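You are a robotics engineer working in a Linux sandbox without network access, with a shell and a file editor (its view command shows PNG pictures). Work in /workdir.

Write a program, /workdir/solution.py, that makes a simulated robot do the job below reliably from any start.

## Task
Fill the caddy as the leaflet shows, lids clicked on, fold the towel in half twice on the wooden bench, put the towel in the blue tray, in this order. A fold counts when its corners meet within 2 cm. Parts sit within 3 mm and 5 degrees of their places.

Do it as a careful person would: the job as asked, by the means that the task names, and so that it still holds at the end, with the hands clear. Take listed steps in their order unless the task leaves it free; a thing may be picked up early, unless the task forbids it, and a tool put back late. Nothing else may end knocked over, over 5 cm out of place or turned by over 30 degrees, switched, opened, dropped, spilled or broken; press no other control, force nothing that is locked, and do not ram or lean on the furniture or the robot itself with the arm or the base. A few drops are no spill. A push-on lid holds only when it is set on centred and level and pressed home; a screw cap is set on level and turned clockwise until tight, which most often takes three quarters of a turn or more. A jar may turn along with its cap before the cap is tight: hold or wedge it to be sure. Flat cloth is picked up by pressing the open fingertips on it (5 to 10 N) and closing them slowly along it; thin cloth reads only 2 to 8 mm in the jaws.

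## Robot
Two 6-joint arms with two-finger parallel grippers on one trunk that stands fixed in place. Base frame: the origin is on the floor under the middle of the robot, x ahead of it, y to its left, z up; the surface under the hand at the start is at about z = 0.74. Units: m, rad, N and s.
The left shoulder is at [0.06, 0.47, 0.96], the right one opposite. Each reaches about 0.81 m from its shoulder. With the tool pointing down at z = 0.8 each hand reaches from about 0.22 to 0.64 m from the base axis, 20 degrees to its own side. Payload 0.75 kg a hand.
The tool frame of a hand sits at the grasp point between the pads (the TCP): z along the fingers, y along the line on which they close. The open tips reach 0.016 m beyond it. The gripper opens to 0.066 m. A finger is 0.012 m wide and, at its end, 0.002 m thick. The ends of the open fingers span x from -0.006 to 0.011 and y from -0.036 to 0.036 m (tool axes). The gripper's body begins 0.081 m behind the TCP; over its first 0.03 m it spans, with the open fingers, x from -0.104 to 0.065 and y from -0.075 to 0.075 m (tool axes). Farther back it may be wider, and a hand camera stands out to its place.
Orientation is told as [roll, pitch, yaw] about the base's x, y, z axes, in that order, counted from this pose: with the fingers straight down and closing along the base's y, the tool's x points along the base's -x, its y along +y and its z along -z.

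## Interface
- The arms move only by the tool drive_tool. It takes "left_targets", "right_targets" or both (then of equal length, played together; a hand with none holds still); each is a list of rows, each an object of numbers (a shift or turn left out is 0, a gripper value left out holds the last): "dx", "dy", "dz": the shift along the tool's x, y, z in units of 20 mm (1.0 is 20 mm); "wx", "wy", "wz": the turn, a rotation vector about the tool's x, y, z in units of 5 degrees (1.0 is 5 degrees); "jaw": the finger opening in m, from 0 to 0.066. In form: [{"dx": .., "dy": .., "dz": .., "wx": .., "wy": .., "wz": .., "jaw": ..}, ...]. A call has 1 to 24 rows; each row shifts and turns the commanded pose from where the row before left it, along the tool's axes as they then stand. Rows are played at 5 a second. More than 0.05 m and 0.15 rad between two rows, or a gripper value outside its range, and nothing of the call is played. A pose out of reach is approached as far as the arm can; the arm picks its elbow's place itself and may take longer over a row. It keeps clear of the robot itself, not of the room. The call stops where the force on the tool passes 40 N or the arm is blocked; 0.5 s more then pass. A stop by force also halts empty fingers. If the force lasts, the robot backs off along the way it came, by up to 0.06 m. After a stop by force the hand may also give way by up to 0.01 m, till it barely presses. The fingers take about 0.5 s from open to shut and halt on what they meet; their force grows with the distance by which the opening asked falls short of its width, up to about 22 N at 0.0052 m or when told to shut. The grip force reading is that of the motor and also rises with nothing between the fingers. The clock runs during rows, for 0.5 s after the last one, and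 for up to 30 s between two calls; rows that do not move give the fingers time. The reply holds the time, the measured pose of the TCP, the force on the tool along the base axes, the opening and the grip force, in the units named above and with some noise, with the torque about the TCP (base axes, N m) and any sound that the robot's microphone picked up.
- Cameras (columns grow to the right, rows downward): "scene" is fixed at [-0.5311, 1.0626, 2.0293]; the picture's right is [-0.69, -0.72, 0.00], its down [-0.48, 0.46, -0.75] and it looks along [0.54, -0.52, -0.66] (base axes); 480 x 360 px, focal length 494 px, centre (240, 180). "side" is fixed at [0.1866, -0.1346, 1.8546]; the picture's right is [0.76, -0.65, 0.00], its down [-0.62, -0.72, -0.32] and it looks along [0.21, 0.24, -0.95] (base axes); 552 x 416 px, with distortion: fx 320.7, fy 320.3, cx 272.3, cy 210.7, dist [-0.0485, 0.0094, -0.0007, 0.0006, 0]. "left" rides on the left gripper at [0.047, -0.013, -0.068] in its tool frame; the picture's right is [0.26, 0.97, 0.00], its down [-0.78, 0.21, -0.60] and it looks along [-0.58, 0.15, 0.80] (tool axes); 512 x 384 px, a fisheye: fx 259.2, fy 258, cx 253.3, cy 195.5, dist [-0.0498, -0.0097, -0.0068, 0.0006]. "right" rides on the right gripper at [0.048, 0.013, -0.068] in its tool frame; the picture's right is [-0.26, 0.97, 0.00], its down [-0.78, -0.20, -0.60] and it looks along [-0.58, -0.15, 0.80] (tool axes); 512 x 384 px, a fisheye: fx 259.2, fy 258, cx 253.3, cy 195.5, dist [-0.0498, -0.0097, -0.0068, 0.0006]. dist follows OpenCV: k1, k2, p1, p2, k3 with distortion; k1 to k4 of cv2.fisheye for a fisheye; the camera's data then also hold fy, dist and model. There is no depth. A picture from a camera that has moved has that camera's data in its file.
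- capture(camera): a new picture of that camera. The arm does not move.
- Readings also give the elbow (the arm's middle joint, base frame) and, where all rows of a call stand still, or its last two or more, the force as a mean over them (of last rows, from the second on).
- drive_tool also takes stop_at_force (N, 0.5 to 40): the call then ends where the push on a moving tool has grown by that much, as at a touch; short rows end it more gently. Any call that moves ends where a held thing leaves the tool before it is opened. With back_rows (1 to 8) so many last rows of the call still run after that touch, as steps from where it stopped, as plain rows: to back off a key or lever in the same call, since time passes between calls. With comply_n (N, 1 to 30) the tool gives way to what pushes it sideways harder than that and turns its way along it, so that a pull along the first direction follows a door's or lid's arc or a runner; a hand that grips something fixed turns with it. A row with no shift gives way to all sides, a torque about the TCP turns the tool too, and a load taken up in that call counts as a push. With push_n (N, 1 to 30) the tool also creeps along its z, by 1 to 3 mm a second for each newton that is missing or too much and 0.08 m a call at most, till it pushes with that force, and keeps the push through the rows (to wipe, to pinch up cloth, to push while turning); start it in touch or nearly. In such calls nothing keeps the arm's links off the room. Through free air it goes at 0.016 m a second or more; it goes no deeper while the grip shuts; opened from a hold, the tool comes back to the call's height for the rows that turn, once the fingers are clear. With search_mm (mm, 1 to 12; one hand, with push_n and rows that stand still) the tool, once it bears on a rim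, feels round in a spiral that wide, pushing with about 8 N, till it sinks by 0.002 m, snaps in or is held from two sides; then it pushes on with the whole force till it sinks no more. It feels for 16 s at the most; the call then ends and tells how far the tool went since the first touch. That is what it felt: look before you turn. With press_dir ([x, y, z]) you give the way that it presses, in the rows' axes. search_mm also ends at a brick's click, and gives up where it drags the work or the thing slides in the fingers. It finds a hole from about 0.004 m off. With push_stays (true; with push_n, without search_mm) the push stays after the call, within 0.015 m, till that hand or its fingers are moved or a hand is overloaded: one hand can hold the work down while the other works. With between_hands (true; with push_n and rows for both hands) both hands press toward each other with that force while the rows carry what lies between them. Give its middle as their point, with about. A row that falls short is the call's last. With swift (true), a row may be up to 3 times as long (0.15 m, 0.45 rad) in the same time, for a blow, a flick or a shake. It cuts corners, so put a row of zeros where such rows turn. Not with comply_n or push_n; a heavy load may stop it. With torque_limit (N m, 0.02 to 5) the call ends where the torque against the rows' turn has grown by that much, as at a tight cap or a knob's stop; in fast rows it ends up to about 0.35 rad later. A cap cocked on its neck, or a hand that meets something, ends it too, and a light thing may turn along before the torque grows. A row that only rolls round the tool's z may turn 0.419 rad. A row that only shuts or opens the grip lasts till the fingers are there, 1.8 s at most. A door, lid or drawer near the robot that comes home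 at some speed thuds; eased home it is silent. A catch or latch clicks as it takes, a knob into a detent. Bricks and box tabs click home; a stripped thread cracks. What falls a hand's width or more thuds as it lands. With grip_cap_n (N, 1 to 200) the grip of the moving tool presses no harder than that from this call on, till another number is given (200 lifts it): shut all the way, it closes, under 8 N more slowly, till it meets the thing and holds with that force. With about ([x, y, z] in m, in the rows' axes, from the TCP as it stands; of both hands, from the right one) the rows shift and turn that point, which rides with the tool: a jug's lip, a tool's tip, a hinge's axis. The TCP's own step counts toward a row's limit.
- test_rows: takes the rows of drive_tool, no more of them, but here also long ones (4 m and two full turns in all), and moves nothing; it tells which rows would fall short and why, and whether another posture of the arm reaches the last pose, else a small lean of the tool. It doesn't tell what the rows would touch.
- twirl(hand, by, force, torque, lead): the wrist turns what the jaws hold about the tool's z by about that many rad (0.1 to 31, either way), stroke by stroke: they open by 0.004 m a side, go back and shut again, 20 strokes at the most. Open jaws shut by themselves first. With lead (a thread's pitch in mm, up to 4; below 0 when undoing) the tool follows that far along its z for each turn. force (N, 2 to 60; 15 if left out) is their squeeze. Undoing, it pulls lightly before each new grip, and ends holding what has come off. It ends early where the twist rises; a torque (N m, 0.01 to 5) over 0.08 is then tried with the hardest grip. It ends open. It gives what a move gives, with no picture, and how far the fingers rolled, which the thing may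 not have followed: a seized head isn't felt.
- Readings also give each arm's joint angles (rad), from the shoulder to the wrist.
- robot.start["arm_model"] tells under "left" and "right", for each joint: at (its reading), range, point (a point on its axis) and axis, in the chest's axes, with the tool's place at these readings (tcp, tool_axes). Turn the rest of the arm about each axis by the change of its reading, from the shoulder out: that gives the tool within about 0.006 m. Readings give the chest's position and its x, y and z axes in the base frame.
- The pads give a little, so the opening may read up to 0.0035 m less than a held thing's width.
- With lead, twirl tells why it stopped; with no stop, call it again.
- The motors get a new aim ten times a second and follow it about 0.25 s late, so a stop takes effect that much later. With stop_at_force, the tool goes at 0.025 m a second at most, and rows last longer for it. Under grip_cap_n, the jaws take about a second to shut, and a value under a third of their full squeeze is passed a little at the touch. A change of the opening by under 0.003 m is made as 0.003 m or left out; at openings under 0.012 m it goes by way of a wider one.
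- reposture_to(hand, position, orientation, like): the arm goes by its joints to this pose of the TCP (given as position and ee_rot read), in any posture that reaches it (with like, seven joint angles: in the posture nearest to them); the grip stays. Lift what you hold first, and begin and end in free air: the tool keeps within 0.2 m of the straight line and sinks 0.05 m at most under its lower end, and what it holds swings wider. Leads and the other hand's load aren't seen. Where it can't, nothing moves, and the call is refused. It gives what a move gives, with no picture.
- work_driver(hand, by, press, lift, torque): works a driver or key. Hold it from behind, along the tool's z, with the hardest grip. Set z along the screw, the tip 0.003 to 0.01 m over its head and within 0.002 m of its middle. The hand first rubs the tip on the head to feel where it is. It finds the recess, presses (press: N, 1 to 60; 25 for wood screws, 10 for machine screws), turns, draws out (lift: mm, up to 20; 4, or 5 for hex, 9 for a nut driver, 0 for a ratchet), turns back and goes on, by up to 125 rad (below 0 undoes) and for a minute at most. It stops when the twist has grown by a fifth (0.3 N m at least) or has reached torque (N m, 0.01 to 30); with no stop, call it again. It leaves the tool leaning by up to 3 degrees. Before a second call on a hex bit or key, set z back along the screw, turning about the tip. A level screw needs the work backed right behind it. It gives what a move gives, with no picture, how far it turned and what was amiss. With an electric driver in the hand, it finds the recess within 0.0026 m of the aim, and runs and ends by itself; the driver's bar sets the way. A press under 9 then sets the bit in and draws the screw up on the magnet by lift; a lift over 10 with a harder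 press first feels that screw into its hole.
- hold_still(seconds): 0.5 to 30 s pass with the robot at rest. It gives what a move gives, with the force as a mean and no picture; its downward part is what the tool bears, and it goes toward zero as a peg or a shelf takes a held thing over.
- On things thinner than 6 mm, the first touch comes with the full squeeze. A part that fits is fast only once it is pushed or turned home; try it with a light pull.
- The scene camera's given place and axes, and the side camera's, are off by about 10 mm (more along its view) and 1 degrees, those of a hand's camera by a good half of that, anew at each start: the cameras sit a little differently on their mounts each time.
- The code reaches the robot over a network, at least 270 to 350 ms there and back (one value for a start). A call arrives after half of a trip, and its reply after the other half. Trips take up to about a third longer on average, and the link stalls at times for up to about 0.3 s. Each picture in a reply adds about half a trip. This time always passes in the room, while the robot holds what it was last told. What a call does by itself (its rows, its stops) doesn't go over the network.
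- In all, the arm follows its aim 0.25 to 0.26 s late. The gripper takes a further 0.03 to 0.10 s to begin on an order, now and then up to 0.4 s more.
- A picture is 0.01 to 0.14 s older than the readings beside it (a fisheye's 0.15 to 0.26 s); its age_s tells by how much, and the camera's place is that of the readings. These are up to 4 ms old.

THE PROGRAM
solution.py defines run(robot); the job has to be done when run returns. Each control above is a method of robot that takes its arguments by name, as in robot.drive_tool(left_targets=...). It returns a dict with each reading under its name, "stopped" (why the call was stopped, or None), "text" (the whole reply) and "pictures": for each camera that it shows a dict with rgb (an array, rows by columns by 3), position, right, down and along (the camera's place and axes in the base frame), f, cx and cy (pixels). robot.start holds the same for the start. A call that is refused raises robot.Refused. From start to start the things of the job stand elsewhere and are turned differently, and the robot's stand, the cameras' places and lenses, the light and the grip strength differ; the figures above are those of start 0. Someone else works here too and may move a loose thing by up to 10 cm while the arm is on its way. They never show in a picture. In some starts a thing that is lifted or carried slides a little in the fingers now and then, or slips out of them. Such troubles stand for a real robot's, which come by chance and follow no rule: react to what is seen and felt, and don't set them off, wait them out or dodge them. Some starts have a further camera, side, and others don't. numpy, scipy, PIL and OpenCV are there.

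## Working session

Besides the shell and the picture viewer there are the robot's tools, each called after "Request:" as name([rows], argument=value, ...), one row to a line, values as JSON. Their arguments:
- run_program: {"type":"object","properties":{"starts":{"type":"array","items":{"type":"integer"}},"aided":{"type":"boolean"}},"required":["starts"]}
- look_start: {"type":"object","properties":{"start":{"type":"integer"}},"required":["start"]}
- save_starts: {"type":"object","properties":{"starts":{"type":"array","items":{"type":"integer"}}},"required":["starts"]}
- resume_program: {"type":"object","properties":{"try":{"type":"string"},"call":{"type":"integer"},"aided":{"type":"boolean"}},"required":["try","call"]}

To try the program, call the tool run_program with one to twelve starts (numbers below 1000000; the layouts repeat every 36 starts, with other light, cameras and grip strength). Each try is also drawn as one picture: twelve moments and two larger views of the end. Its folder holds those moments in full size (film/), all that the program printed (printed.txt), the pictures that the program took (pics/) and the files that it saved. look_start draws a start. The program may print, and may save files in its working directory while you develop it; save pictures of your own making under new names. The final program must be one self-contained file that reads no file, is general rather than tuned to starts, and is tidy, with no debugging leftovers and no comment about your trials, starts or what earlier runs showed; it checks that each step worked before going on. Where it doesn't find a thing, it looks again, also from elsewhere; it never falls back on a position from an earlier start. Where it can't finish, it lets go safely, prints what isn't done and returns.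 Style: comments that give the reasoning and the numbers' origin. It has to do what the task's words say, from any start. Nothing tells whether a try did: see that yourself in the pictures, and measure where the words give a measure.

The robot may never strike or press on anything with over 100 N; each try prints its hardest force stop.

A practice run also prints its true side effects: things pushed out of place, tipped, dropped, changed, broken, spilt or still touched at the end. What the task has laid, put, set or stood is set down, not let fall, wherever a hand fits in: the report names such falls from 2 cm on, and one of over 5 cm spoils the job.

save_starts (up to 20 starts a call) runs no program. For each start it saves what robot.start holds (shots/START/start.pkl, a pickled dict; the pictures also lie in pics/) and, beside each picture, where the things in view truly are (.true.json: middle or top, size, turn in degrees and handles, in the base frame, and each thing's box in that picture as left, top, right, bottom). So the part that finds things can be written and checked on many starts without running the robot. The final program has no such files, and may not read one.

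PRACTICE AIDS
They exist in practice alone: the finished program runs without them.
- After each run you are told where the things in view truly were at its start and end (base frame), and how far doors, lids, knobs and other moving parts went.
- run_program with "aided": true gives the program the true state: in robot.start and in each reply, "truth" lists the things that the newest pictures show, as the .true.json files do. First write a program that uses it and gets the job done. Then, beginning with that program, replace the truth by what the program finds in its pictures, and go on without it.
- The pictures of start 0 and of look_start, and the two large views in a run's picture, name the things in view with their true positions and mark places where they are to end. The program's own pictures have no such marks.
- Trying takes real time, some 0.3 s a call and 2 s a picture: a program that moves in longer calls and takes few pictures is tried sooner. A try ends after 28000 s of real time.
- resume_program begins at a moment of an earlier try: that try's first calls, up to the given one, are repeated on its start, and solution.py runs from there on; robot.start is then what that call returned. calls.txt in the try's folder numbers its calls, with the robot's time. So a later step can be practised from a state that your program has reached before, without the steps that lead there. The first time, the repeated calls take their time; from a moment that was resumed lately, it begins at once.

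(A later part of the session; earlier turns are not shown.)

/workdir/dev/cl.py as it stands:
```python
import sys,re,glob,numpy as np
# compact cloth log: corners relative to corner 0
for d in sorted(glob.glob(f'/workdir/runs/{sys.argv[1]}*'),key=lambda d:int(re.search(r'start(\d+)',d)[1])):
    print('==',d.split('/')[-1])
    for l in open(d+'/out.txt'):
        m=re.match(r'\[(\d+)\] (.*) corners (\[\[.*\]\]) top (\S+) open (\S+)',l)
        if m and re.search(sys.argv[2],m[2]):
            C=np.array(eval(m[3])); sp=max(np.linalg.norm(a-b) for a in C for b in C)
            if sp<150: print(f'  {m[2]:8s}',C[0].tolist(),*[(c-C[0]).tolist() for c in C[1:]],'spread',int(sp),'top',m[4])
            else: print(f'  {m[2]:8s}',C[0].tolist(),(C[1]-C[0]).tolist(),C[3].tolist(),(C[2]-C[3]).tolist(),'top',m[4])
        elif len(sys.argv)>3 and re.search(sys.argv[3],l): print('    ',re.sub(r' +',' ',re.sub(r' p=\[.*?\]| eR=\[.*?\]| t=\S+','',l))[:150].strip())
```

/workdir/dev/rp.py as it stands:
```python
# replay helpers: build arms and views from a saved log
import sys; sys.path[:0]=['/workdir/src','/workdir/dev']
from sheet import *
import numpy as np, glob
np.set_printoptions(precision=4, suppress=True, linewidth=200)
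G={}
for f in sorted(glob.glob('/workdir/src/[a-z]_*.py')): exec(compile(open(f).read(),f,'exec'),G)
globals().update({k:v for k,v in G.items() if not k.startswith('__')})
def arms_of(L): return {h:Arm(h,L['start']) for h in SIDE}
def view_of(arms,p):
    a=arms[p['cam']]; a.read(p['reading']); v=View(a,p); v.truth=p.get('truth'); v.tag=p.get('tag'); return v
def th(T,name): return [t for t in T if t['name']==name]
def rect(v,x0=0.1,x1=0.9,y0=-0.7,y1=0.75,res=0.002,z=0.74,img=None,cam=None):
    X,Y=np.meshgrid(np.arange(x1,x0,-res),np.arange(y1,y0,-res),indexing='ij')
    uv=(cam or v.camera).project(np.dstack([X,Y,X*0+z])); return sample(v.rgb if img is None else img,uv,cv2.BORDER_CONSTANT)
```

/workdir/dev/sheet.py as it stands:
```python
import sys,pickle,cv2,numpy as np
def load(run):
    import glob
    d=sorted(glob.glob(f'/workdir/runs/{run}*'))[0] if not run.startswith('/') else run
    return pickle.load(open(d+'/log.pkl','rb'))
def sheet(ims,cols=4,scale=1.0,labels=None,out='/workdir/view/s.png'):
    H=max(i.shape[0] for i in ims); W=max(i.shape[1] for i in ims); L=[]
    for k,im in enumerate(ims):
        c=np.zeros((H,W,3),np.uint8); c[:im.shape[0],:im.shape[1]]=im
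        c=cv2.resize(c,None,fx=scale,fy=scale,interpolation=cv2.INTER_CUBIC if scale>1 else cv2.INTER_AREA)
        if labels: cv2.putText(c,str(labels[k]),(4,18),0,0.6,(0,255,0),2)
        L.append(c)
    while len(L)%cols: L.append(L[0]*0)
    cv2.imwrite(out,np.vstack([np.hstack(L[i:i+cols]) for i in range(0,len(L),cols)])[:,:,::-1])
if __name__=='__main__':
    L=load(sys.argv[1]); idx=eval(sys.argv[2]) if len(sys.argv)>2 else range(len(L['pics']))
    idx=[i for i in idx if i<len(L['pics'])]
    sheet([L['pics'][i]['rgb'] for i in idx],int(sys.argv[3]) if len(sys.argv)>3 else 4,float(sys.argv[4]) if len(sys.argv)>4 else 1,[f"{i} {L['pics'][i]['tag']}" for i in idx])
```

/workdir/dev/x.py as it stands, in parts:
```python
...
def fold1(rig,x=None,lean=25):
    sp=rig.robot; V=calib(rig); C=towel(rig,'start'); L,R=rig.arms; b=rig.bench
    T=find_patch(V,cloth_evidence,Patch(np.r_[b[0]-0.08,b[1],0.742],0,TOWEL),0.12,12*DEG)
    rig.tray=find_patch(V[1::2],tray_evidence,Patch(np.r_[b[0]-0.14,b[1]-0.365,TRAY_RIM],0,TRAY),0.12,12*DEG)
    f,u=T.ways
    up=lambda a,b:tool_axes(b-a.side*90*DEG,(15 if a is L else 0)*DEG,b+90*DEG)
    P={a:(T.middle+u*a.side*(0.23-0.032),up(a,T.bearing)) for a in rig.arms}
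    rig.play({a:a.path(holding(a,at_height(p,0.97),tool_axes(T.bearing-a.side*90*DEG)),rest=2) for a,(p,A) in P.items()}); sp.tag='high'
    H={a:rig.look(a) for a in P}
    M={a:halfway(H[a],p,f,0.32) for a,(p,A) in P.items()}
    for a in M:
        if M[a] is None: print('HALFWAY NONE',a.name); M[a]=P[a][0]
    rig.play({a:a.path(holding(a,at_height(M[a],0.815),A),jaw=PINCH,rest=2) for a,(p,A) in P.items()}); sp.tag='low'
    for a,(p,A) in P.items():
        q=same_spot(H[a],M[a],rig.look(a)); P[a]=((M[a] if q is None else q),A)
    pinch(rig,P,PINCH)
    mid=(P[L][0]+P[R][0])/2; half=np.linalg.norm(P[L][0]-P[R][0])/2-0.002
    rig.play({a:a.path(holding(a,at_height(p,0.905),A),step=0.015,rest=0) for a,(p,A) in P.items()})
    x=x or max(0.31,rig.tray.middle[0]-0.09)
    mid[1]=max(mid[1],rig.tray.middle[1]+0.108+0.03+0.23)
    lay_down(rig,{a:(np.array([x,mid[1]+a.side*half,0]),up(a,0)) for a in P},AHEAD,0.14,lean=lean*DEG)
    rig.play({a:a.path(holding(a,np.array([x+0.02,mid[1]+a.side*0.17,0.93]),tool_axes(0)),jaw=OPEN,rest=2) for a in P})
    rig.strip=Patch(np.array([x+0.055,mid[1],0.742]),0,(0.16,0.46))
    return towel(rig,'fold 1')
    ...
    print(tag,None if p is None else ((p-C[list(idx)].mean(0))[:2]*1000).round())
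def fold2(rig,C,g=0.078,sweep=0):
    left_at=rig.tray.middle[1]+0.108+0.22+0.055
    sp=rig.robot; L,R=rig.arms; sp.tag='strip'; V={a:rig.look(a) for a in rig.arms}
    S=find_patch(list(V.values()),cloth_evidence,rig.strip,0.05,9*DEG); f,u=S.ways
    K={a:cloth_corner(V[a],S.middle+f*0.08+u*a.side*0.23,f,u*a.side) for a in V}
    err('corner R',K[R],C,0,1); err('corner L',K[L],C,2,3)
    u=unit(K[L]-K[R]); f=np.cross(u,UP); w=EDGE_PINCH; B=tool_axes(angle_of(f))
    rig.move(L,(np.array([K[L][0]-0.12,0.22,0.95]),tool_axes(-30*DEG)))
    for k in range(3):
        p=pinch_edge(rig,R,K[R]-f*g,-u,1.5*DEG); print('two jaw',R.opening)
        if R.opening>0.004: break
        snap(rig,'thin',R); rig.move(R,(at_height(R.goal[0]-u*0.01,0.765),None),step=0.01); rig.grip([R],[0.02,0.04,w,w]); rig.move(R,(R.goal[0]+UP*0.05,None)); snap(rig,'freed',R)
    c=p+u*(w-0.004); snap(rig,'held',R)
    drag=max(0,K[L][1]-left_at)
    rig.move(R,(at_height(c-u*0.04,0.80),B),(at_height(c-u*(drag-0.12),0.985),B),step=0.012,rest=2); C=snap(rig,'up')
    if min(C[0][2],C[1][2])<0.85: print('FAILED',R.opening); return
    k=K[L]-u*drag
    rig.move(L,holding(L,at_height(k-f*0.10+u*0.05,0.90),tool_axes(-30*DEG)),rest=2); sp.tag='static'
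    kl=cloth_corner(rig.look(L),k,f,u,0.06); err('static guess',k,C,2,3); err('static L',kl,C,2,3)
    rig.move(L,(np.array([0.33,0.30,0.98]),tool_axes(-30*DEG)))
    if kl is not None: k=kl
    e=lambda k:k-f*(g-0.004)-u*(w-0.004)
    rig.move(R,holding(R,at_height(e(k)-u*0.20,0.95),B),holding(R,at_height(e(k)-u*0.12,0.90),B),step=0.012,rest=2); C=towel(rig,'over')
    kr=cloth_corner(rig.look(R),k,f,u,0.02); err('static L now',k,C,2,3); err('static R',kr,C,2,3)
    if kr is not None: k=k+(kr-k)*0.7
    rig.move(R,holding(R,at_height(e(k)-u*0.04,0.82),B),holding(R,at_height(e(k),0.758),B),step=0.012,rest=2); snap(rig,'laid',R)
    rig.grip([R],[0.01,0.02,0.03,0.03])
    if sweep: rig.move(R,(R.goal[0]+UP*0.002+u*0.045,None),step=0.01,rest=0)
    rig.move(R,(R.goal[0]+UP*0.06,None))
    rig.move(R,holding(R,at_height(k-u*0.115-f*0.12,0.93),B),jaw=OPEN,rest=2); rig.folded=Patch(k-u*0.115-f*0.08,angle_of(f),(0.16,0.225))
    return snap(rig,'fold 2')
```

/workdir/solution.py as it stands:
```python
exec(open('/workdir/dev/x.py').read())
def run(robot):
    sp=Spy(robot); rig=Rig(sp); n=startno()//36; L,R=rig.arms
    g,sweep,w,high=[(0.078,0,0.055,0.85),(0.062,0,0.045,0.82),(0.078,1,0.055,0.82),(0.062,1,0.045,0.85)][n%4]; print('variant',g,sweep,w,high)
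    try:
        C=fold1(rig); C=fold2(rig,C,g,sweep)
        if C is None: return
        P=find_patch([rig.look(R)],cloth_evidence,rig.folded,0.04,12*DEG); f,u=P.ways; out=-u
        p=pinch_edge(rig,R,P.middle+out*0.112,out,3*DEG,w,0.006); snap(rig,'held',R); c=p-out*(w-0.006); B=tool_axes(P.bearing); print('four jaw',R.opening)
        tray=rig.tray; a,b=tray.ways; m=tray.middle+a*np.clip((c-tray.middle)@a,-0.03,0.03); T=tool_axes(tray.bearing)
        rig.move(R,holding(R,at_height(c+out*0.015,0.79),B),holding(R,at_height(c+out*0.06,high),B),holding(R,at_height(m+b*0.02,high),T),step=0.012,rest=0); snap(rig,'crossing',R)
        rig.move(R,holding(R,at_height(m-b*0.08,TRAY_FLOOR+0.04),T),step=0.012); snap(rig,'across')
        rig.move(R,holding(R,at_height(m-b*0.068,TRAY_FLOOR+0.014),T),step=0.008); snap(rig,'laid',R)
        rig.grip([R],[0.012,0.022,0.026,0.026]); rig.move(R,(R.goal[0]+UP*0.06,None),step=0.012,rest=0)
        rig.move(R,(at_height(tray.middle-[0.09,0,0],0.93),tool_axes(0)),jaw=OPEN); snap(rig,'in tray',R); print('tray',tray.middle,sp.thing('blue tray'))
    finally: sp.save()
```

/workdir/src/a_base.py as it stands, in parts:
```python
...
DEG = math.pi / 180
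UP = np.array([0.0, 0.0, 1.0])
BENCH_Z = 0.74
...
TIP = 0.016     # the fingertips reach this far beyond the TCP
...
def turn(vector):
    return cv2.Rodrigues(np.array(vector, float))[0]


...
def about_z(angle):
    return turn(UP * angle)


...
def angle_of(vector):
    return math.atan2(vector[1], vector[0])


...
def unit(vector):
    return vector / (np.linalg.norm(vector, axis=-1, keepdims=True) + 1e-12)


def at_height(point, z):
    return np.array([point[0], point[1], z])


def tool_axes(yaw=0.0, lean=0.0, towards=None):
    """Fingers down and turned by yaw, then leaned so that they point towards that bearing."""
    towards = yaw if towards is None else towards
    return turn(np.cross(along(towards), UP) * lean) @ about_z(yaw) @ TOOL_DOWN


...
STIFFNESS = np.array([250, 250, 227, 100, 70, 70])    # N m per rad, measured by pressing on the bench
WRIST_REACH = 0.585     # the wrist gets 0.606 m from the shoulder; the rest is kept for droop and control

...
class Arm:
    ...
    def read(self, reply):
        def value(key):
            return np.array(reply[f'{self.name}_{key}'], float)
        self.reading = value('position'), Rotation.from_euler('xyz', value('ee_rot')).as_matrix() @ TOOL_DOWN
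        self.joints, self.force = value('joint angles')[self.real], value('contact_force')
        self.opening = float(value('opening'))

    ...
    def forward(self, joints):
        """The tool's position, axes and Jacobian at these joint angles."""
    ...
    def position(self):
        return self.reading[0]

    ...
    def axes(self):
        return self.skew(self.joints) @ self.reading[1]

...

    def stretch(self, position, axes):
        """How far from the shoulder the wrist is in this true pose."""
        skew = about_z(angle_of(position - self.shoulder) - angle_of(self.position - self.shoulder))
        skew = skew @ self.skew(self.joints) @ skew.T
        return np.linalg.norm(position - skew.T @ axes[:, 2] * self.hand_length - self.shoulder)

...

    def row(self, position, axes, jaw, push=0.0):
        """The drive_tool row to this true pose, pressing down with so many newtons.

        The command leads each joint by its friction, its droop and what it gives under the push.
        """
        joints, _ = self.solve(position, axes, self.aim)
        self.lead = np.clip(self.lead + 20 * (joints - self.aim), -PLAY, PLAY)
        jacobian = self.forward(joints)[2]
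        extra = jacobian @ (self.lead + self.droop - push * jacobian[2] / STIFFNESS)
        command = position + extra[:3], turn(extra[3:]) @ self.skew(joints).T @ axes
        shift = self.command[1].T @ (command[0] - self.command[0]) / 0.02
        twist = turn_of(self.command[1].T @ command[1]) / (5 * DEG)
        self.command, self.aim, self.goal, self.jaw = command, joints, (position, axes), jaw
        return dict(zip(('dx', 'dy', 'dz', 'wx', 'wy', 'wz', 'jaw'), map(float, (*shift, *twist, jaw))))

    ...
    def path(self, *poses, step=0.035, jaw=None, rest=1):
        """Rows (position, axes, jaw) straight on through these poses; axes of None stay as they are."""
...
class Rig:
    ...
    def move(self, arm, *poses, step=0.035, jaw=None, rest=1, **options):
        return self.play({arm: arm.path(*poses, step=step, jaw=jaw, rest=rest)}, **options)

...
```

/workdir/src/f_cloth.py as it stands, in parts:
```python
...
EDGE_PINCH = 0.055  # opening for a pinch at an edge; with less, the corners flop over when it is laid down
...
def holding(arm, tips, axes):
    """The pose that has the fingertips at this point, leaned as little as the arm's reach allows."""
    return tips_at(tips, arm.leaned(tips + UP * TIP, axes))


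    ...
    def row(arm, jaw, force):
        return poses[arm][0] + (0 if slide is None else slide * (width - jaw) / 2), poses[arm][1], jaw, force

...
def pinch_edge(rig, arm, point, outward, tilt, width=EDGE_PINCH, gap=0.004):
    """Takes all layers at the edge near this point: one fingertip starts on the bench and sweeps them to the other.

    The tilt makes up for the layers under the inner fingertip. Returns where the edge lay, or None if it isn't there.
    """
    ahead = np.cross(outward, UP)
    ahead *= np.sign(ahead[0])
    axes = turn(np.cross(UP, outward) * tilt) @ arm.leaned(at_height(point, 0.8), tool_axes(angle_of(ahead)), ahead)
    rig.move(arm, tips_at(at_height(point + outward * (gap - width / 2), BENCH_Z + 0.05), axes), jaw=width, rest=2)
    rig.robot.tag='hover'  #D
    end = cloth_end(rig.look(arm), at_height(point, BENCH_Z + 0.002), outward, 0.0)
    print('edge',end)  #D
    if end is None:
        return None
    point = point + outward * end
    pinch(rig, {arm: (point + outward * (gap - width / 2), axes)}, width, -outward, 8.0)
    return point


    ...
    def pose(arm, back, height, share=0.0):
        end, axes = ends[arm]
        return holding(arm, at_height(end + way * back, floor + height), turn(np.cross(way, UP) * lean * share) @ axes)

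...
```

```bash
cd /workdir; python dev/cl.py 019 'fold|tray|freed' 'variant|FAILED|corner R|static R|NONE|STOP|short|(two|four) jaw|^edge' | cut -c1-110
```

```text
== 019_start10
     variant 0.078 0 0.055 0.85
  fold 1   [444, -189, 742] [12, 6, -1] [458, 271, 741] [0, 7, 1] top 0.756
     corner R [ 7. -3.]
     edge -0.007499999999999979
     two jaw 0.004
  freed    [429, -189, 741] [16, 4, 0] [457, 267, 741] [1, 7, 1] top 0.76
     edge -0.025499999999999995
     two jaw 0.0033
  freed    [432, -197, 741] [15, 4, 0] [457, 260, 741] [0, 6, 1] top 0.762
     edge -0.01849999999999999
     two jaw 0.0033
  freed    [435, -205, 741] [13, 3, 0] [455, 252, 741] [0, 7, 1] top 0.764
     FAILED 0.0554
== 019_start17
     variant 0.078 0 0.055 0.85
  fold 1   [486, -246, 742] [10, 7, -1] [497, 216, 741] [0, 6, 1] top 0.756
     corner R [ 9. -4.]
     edge -0.007499999999999979
     two jaw 0.0044
     static R [6. 5.]
  fold 2   [483, 11, 746] [11, 4, 0] [10, -1, -4] [10, -8, -5] spread 13 top 0.771
     edge 0.0015000000000000295
     four jaw 0.0027
  in tray  [522, -281, 751] [5, 10, -1] [4, 6, -4] [2, 7, -5] spread 11 top 0.793
== 019_start20
     variant 0.078 0 0.055 0.85
     [21] STOPPED stopped in row 11 (right hand): the held thing left the tool; the commanded pose is now the 
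  fold 1   [469, -185, 741] [5, 5, 1] [465, 274, 741] [-1, 5, 1] top 0.757
     corner R [1. 7.]
     edge -0.007499999999999979
     two jaw 0.0058
     static R [ 1. 16.]
  fold 2   [470, 51, 746] [5, 5, -1] [-6, 18, -3] [-6, 13, -5] spread 19 top 0.766
     edge -0.004499999999999976
     four jaw 0.0036
  in tray  [456, -238, 751] [3, 0, -2] [-6, 19, -3] [-7, 25, -5] spread 27 top 0.794
== 019_start41
     variant 0.062 0 0.045 0.82
  fold 1   [449, -194, 741] [9, 7, 0] [460, 268, 741] [1, 6, 1] top 0.756
     corner R [5. 1.]
     edge -0.003499999999999975
     two jaw 0.0028
  freed    [435, -195, 741] [15, 5, 0] [460, 265, 741] [1, 6, 1] top 0.766
     edge -0.015499999999999986
     two jaw 0.0025
  freed    [437, -194, 744] [12, 1, 1] [460, 259, 741] [1, 5, 1] top 0.764
     edge -0.00949999999999998
     two jaw 0.0025
  freed    [439, -199, 743] [11, 2, 3] [460, 256, 741] [1, 5, 1] top 0.766
     FAILED 0.0552
== 019_start57
     variant 0.062 0 0.045 0.82
  fold 1   [442, -184, 742] [13, 7, -1] [461, 277, 741] [0, 7, 1] top 0.756
     corner R [ 5. -4.]
     edge -0.005499999999999977
     two jaw 0.0029
  freed    [431, -182, 741] [21, 4, 0] [461, 274, 741] [0, 7, 1] top 0.764
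     edge -0.017499999999999988
     two jaw 0.0032
  freed    [421, -179, 743] [19, 1, 3] [461, 272, 741] [0, 6, 1] top 0.77
     edge None
     two jaw 0.0547
== 019_start59
     variant 0.062 0 0.045 0.82
  fold 1   [446, -185, 742] [10, 13, 0] [463, 275, 741] [-5, 3, 2] top 0.757
     corner R [ 6. -7.]
     edge -0.004499999999999976
     two jaw 0.003
  freed    [432, -189, 741] [12, 3, 0] [464, 265, 741] [-4, 3, 2] top 0.767
     edge -0.015499999999999986
     two jaw 0.0081
     static R [3. 3.]
  fold 2   [438, 43, 764] [10, 26, -19] [20, 22, -21] [24, 19, -23] spread 38 top 0.776
     edge -0.003499999999999975
     four jaw 0.0033
  in tray  [410, -230, 765] [5, 16, 4] [22, 17, 2] [25, 18, 1] spread 30 top 0.796
== 019_start96
     variant 0.078 1 0.055 0.82
  fold 1   [438, -187, 742] [12, 6, -1] [458, 275, 741] [1, 5, 1] top 0.756
     corner R [ 7. -7.]
     edge -0.007499999999999979
     two jaw 0.0037
  freed    [426, -185, 741] [17, 4, 0] [457, 269, 741] [2, 6, 1] top 0.761
     edge -0.027499999999999997
     two jaw 0.0085
     static R [3. 3.]
     [74] right hand out of reach, approached as far as the arm can: row 4 (row 4: joint 2 at its end (1 is at
  fold 2   [456, 51, 758] [1, 23, -1] [1, 8, -15] [-2, 5, -17] spread 24 top 0.786
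     edge -0.0014999999999999731
     four jaw 0.0033
  in tray  [475, -235, 748] [-13, 23, 16] [-15, 18, -1] [-17, 20, -2] spread 30 top 0.792
== 019_start97
     variant 0.078 1 0.055 0.82
  fold 1   [443, -176, 742] [13, 5, -1] [459, 284, 741] [2, 7, 1] top 0.757
     corner R [ 5. -2.]
     edge -0.007499999999999979
     two jaw 0.0038
  freed    [428, -174, 741] [17, 2, 0] [459, 278, 741] [2, 6, 1] top 0.76
     edge -0.027499999999999997
     two jaw 0.0082
     FAILED 0.0082
== 019_start98
     variant 0.078 1 0.055 0.82
  fold 1   [436, -195, 742] [15, 6, -1] [465, 266, 741] [2, 6, 1] top 0.757
     corner R [ 7. -5.]
     edge -0.007499999999999979
     two jaw 0.0062
     static R [4. 2.]
     [59] right hand out of reach, approached as far as the arm can: row 3 (row 3: joint 2 at its end (1 is at
  fold 2   [445, 60, 746] [13, 9, 0] [17, 4, -4] [15, -3, -5] spread 17 top 0.784
     edge -0.004499999999999976
     four jaw 0.0034
  in tray  [448, -217, 753] [8, 5, 2] [10, 2, -5] [8, 1, -7] spread 11 top 0.796
== 019_start135
     variant 0.062 1 0.045 0.85
  fold 1   [430, -229, 742] [12, 6, -1] [447, 232, 741] [4, 6, 1] top 0.756
     corner R [ 8. -3.]
     edge -0.005499999999999977
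     two jaw 0.0092
     static R [7. 4.]
  fold 2   [406, -94, 744] [22, 110, 16] [54, 118, -2] [51, 113, -3] spread 129 top 0.79
     edge None
== 019_start136
     variant 0.062 1 0.045 0.85
  fold 1   [491, -236, 742] [10, 7, -1] [508, 224, 741] [0, 6, 1] top 0.756
     corner R [ 6. -4.]
     edge -0.004499999999999976
     two jaw 0.0102
     FAILED 0.0102
== 019_start137
     variant 0.062 1 0.045 0.85
  fold 1   [490, -240, 742] [6, 7, 0] [491, 221, 741] [2, 6, 1] top 0.756
     corner R [ 6. -2.]
     edge -0.007499999999999979
     two jaw 0.0041
     static R [6. 7.]
     [59] right hand out of reach, approached as far as the arm can: row 4 (row 4: joint 2 at its end (1 is at
  fold 2   [494, -24, 772] [8, 28, -26] [4, 38, -30] [2, 32, -31] spread 48 top 0.774
     edge -0.006499999999999978
     four jaw 0.0099
  in tray  [505, -273, 756] [3, 7, 1] [-2, 10, 7] [-5, 11, 4] spread 12 top 0.791
```

```bash
cd /workdir; python - <<'EOF'
import sys; sys.path[:0]=['dev']
from rp import *
ims=[];lab=[]
for s in (10,41,57,59,97,136,135):
    L=load(f'019_start{s}'); P=[p for p in L['pics'] if p['cam']=='right' and p['tag'] in('hover','thin','freed','held')][:6]
    for k in range(6):
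        ims.append(P[k]['rgb'][:300,40:472] if k<len(P) else np.zeros((300,432,3),np.uint8)); lab.append(f"{s} {P[k]['tag']}" if k<len(P) else '')
sheet(ims,6,0.62,lab)
EOF
```

```text
(no output)
```

View /workdir/view/s.png

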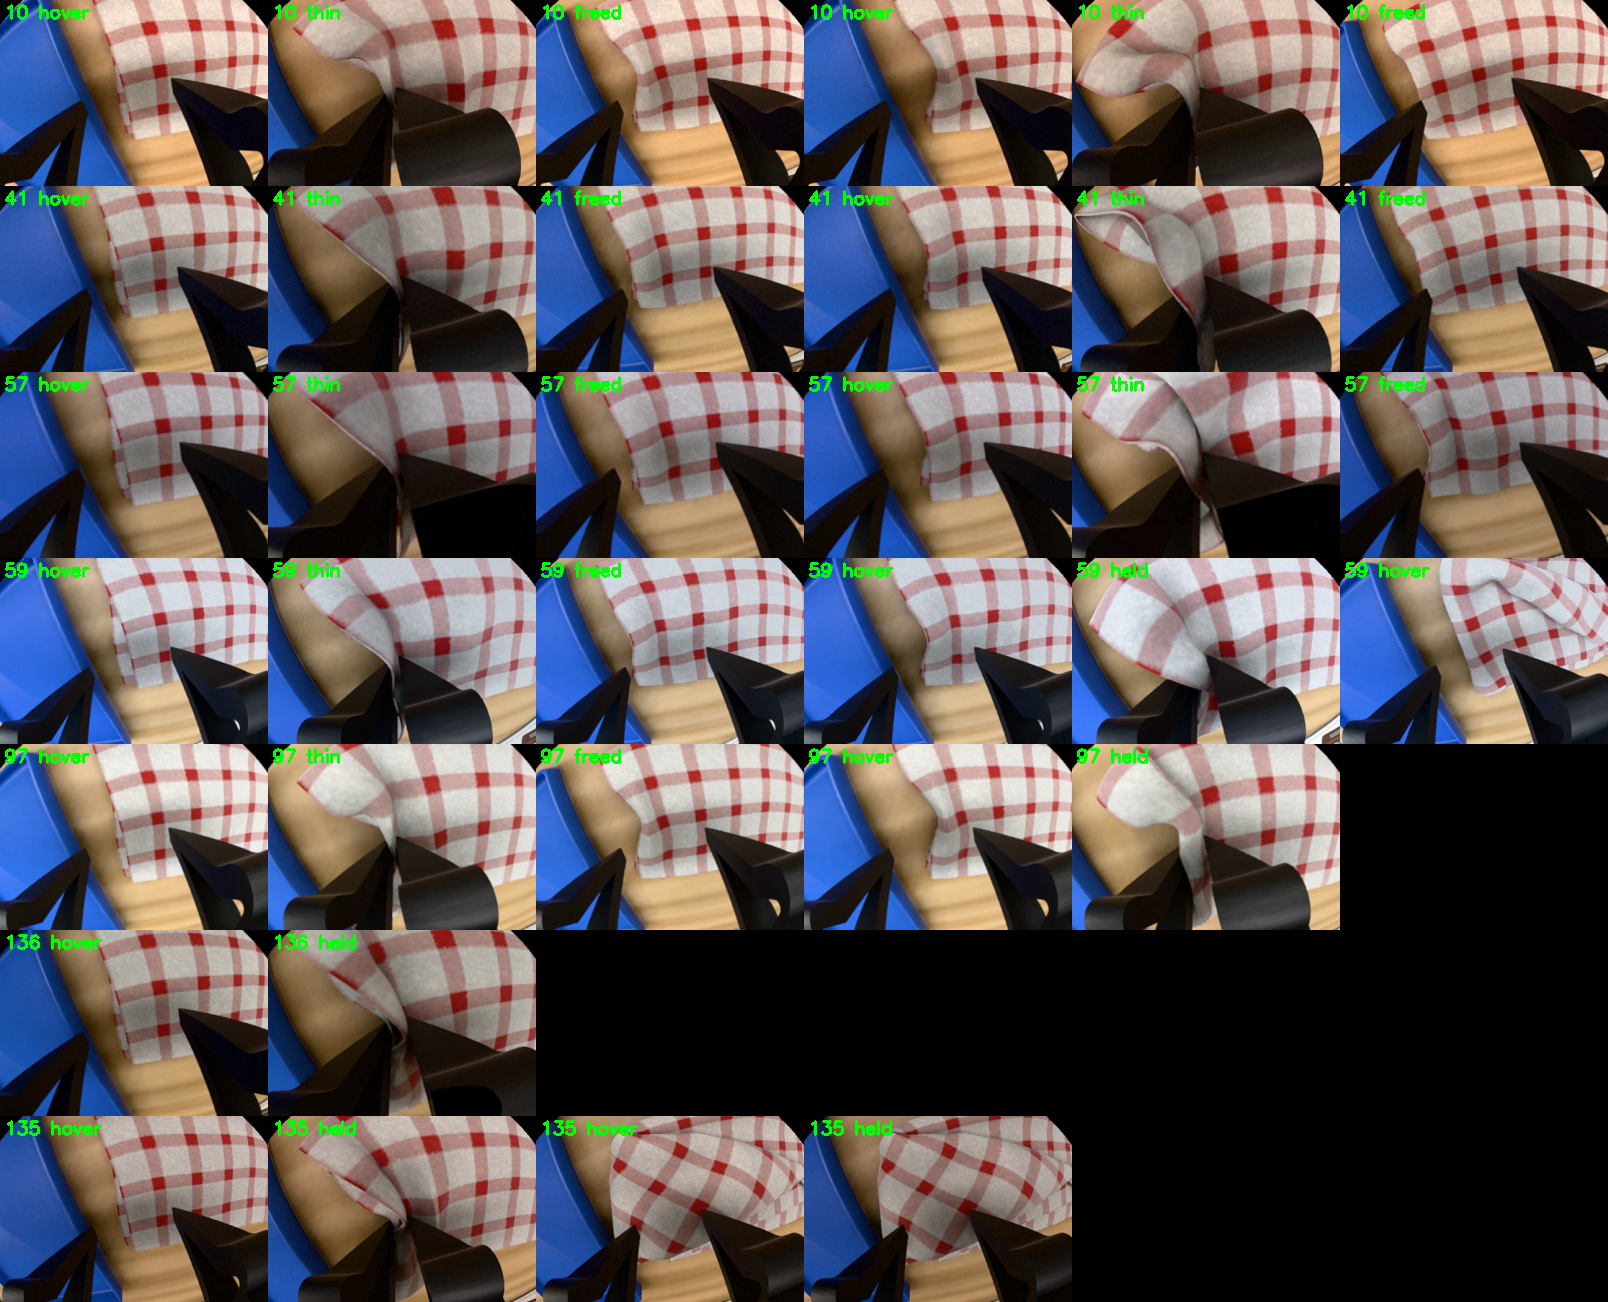

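```bash
cd /workdir; python - <<'EOF'
import sys; sys.path[:0]=['dev']
from rp import *
L=load('019_start17'); A=arms_of(L); a=A['right']
print(a.joint_points,a.joint_axes,a.zero,a.limits,a.hand_length)
P=a.joint_points
def wrist(q): p,R,J=a.forward(q); return p-R[:,2]*a.hand_length
for q2 in (1.222,1.0):
  for q3 in (0.035,0.2,0.4,0.6,0.8):
    q=np.array([0,q2,q3,0,1.0,0]); w=wrist(q)-a.shoulder; print(q2,q3,w,np.linalg.norm(w))
ims=[];lab=[]
for s in (17,20,59,96,98,137):
    L=load(f'019_start{s}'); P=[p for p in L['pics'] if p['cam']=='right']
    for t in ('fold 2','crossing','laid','in tray'):
        p=[p for p in P if p['tag']==t][-1]; ims.append(p['rgb'][:330,20:492]); lab.append(f'{s} {t}')
sheet(ims,8,0.5,lab)
EOF
```

```text
[[ 0.06   -0.47    0.9118]
 [ 0.06   -0.47    0.9599]
 [ 0.193  -0.2597  1.1378]
 [ 0.2998 -0.0909  1.1478]
 [ 0.3532 -0.0065  1.1529]
 [ 0.3516 -0.0087  1.0482]] [[ 0.      0.      1.    ]
 [-0.8451  0.5346  0.    ]
 [-0.8451  0.5346  0.    ]
 [ 0.5339  0.844   0.0504]
 [-0.8452  0.5345  0.0016]
 [-0.0149 -0.0205 -0.9997]] [1.0067 0.7542 0.7662 0.0016 1.6465 0.9973] [[-3.0543  3.0543]
 [-1.8151  1.2217]
 [ 0.0349  3.1067]
 [-3.0543  3.0543]
 [-1.8326  2.1991]
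 [-3.0543  3.0543]] 0.19976870406735744
1.222 0.035 [0.5876 0.0001 0.139 ] 0.6038073181918182
1.222 0.2 [0.5989 0.0001 0.0909] 0.6057672920401248
1.222 0.4 [0.6018 0.0001 0.031 ] 0.6026199815504781
1.222 0.6 [ 0.5928  0.0001 -0.0282] 0.5934521420915669
1.222 0.8 [ 0.5722  0.0001 -0.0844] 0.5783554031989434
1.0 0.035 [0.5426 0.0001 0.2649] 0.6037864560932741
1.0 0.2 [0.5642 0.0001 0.2205] 0.6057458911479241
1.0 0.4 [0.5802 0.0001 0.1628] 0.6025981191958918
1.0 0.6 [0.5844 0.0001 0.1031] 0.5934300324587222
1.0 0.8 [0.5767 0.0001 0.0437] 0.5783332627428139
```

View /workdir/view/s.png

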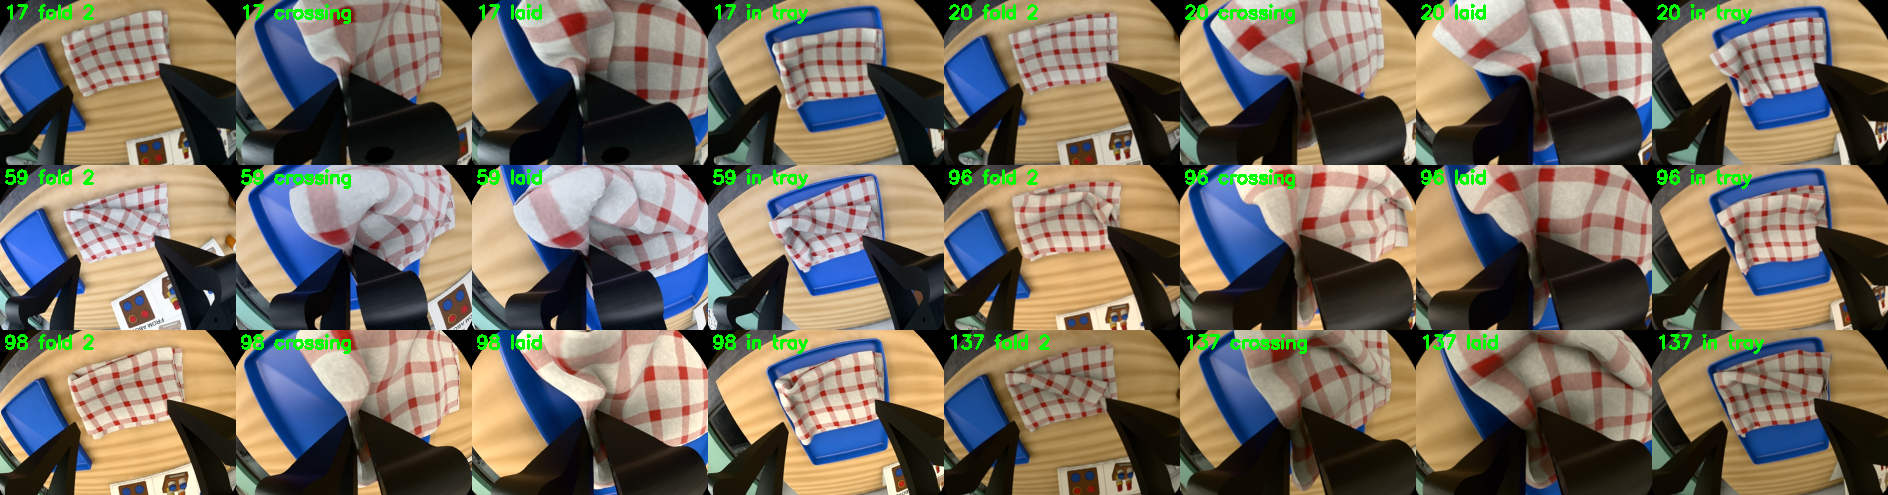

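```bash
cd /workdir; python - <<'EOF'
s=open('src/a_base.py').read()
old=s[s.index('    def stretch(self'):s.index('    def row(self')]
new='''    def spare_reach(self, position, axes):
        """How much farther out the wrist could go than it is in this true pose."""
        skew = about_z(angle_of(position - self.shoulder) - angle_of(self.position - self.shoulder))
        skew = skew @ self.skew(self.joints) @ skew.T
        wrist = position - skew.T @ axes[:, 2] * self.hand_length - self.shoulder
        wrist = np.array([math.hypot(*wrist[:2]), wrist[2]])
        if angle_of(wrist) > angle_of(LOWEST_ELBOW):
            return np.linalg.norm(LOWEST_ELBOW) + FOREARM - np.linalg.norm(wrist)
        return FOREARM - np.linalg.norm(wrist - LOWEST_ELBOW) if wrist[0] > LOWEST_ELBOW[0] else FOREARM

    def leaned(self, position, axes, way=None):
        """These axes, with the fingers leaned along that way (or outward) just enough to reach the position."""
        way = unit((position - self.shoulder) * [1, 1, 0]) if way is None else way
        for lean in np.arange(0, 60 * DEG, DEG):
            leaning = turn(np.cross(way, UP) * lean) @ axes
            if self.spare_reach(position, leaning) >= SPARE_REACH:
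                break
        return leaning

'''
s=s.replace(old,new).replace("WRIST_REACH = 0.585     # the wrist gets 0.606 m from the shoulder; the rest is kept for droop and control",
"LOWEST_ELBOW = np.array([0.302, 0.047])     # out and up from the shoulder at that joint's end (from the arm's model)\nFOREARM = 0.30\nSPARE_REACH = 0.018     # kept for droop and control")
open('src/a_base.py','w').write(s)
s=open('src/f_cloth.py').read()
s=s.replace("axes = turn(np.cross(UP, outward) * tilt) @ arm.leaned(at_height(point, 0.8), tool_axes(angle_of(ahead)), ahead)",
"axes = turn(np.cross(UP, outward) * tilt) @ tool_axes(angle_of(ahead))\n    axes = arm.leaned(at_height(point - outward * width, BENCH_Z + TIP), axes, ahead)")
open('src/f_cloth.py','w').write(s)
s=open('dev/x.py').read()
s=s.replace("P[a]=((M[a] if q is None else q),A)","P[a]=((M[a] if q is None else q)+f*(0.0 if a is L else 0.005),A)")
s=s.replace("def fold2(rig,C,g=0.078,sweep=0):","def fold2(rig,C,w=0.055,sweep=0,g=0.078):").replace("0.22+0.055","0.22+0.045").replace("w=EDGE_PINCH; ","")
a=s.index("    for k in range(3):\n        p=pinch_edge"); b=s.index("    c=p+u*(w")
s=s[:a]+"    p=pinch_edge(rig,R,K[R]-f*g,-u,1.5*DEG,w); print('two jaw',R.opening)\n"+s[b:]
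s=s.replace("k=k+(kr-k)*0.7","k=kr").replace("u*(w-0.004)\n    rig.move(R,holding(R,at_height(e(k)-u*0.20","u*(w-0.005)\n    rig.move(R,holding(R,at_height(e(k)-u*0.20")
s=s.replace("rig.move(R,(R.goal[0]+UP*0.002+u*0.045,None),step=0.01,rest=0)","rig.move(R,holding(R,at_height(e(k)+u*0.05,0.758),B),step=0.01,rest=0)")
open('dev/x.py','w').write(s)
s=open('solution.py').read()
s=s.replace("g,sweep,w,high=[(0.078,0,0.055,0.85),(0.062,0,0.045,0.82),(0.078,1,0.055,0.82),(0.062,1,0.045,0.85)][n%4]; print('variant',g,sweep,w,high)",
"w2,sweep,w,back=[(0.064,0,0.055,0.058),(0.064,1,0.04,0.068),(0.055,1,0.04,0.058)][n%3]; high=0.84; print('variant',w2,sweep,w,back)").replace("fold2(rig,C,g,sweep)","fold2(rig,C,w2,sweep)").replace("m-b*0.068","m-b*back")
s=s.replace("m-b*0.08,","m-b*(0.08+0.055-w)*0.9,")
open('solution.py','w').write(s)
EOF
grep -n "stretch(" src/*.py dev/x.py; cat solution.py
```

```text
src/a_base.py:83:    def _stretch(self, angle):
src/a_base.py:91:        return local[..., :2] * (angle * self._stretch(angle) / radius)[..., None] * self.focal + self.centre
src/a_base.py:97:            angle = radius / self._stretch(angle)
exec(open('/workdir/dev/x.py').read())
def run(robot):
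    sp=Spy(robot); rig=Rig(sp); n=startno()//36; L,R=rig.arms
    w2,sweep,w,back=[(0.064,0,0.055,0.058),(0.064,1,0.04,0.068),(0.055,1,0.04,0.058)][n%3]; high=0.84; print('variant',w2,sweep,w,back)
    try:
        C=fold1(rig); C=fold2(rig,C,w2,sweep)
        if C is None: return
        P=find_patch([rig.look(R)],cloth_evidence,rig.folded,0.04,12*DEG); f,u=P.ways; out=-u
        p=pinch_edge(rig,R,P.middle+out*0.112,out,3*DEG,w,0.006); snap(rig,'held',R); c=p-out*(w-0.006); B=tool_axes(P.bearing); print('four jaw',R.opening)
        tray=rig.tray; a,b=tray.ways; m=tray.middle+a*np.clip((c-tray.middle)@a,-0.03,0.03); T=tool_axes(tray.bearing)
        rig.move(R,holding(R,at_height(c+out*0.015,0.79),B),holding(R,at_height(c+out*0.06,high),B),holding(R,at_height(m+b*0.02,high),T),step=0.012,rest=0); snap(rig,'crossing',R)
        rig.move(R,holding(R,at_height(m-b*(0.08+0.055-w)*0.9,TRAY_FLOOR+0.04),T),step=0.012); snap(rig,'across')
        rig.move(R,holding(R,at_height(m-b*back,TRAY_FLOOR+0.014),T),step=0.008); snap(rig,'laid',R)
        rig.grip([R],[0.012,0.022,0.026,0.026]); rig.move(R,(R.goal[0]+UP*0.06,None),step=0.012,rest=0)
        rig.move(R,(at_height(tray.middle-[0.09,0,0],0.93),tool_axes(0)),jaw=OPEN); snap(rig,'in tray',R); print('tray',tray.middle,sp.thing('blue tray'))
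    finally: sp.save()
```

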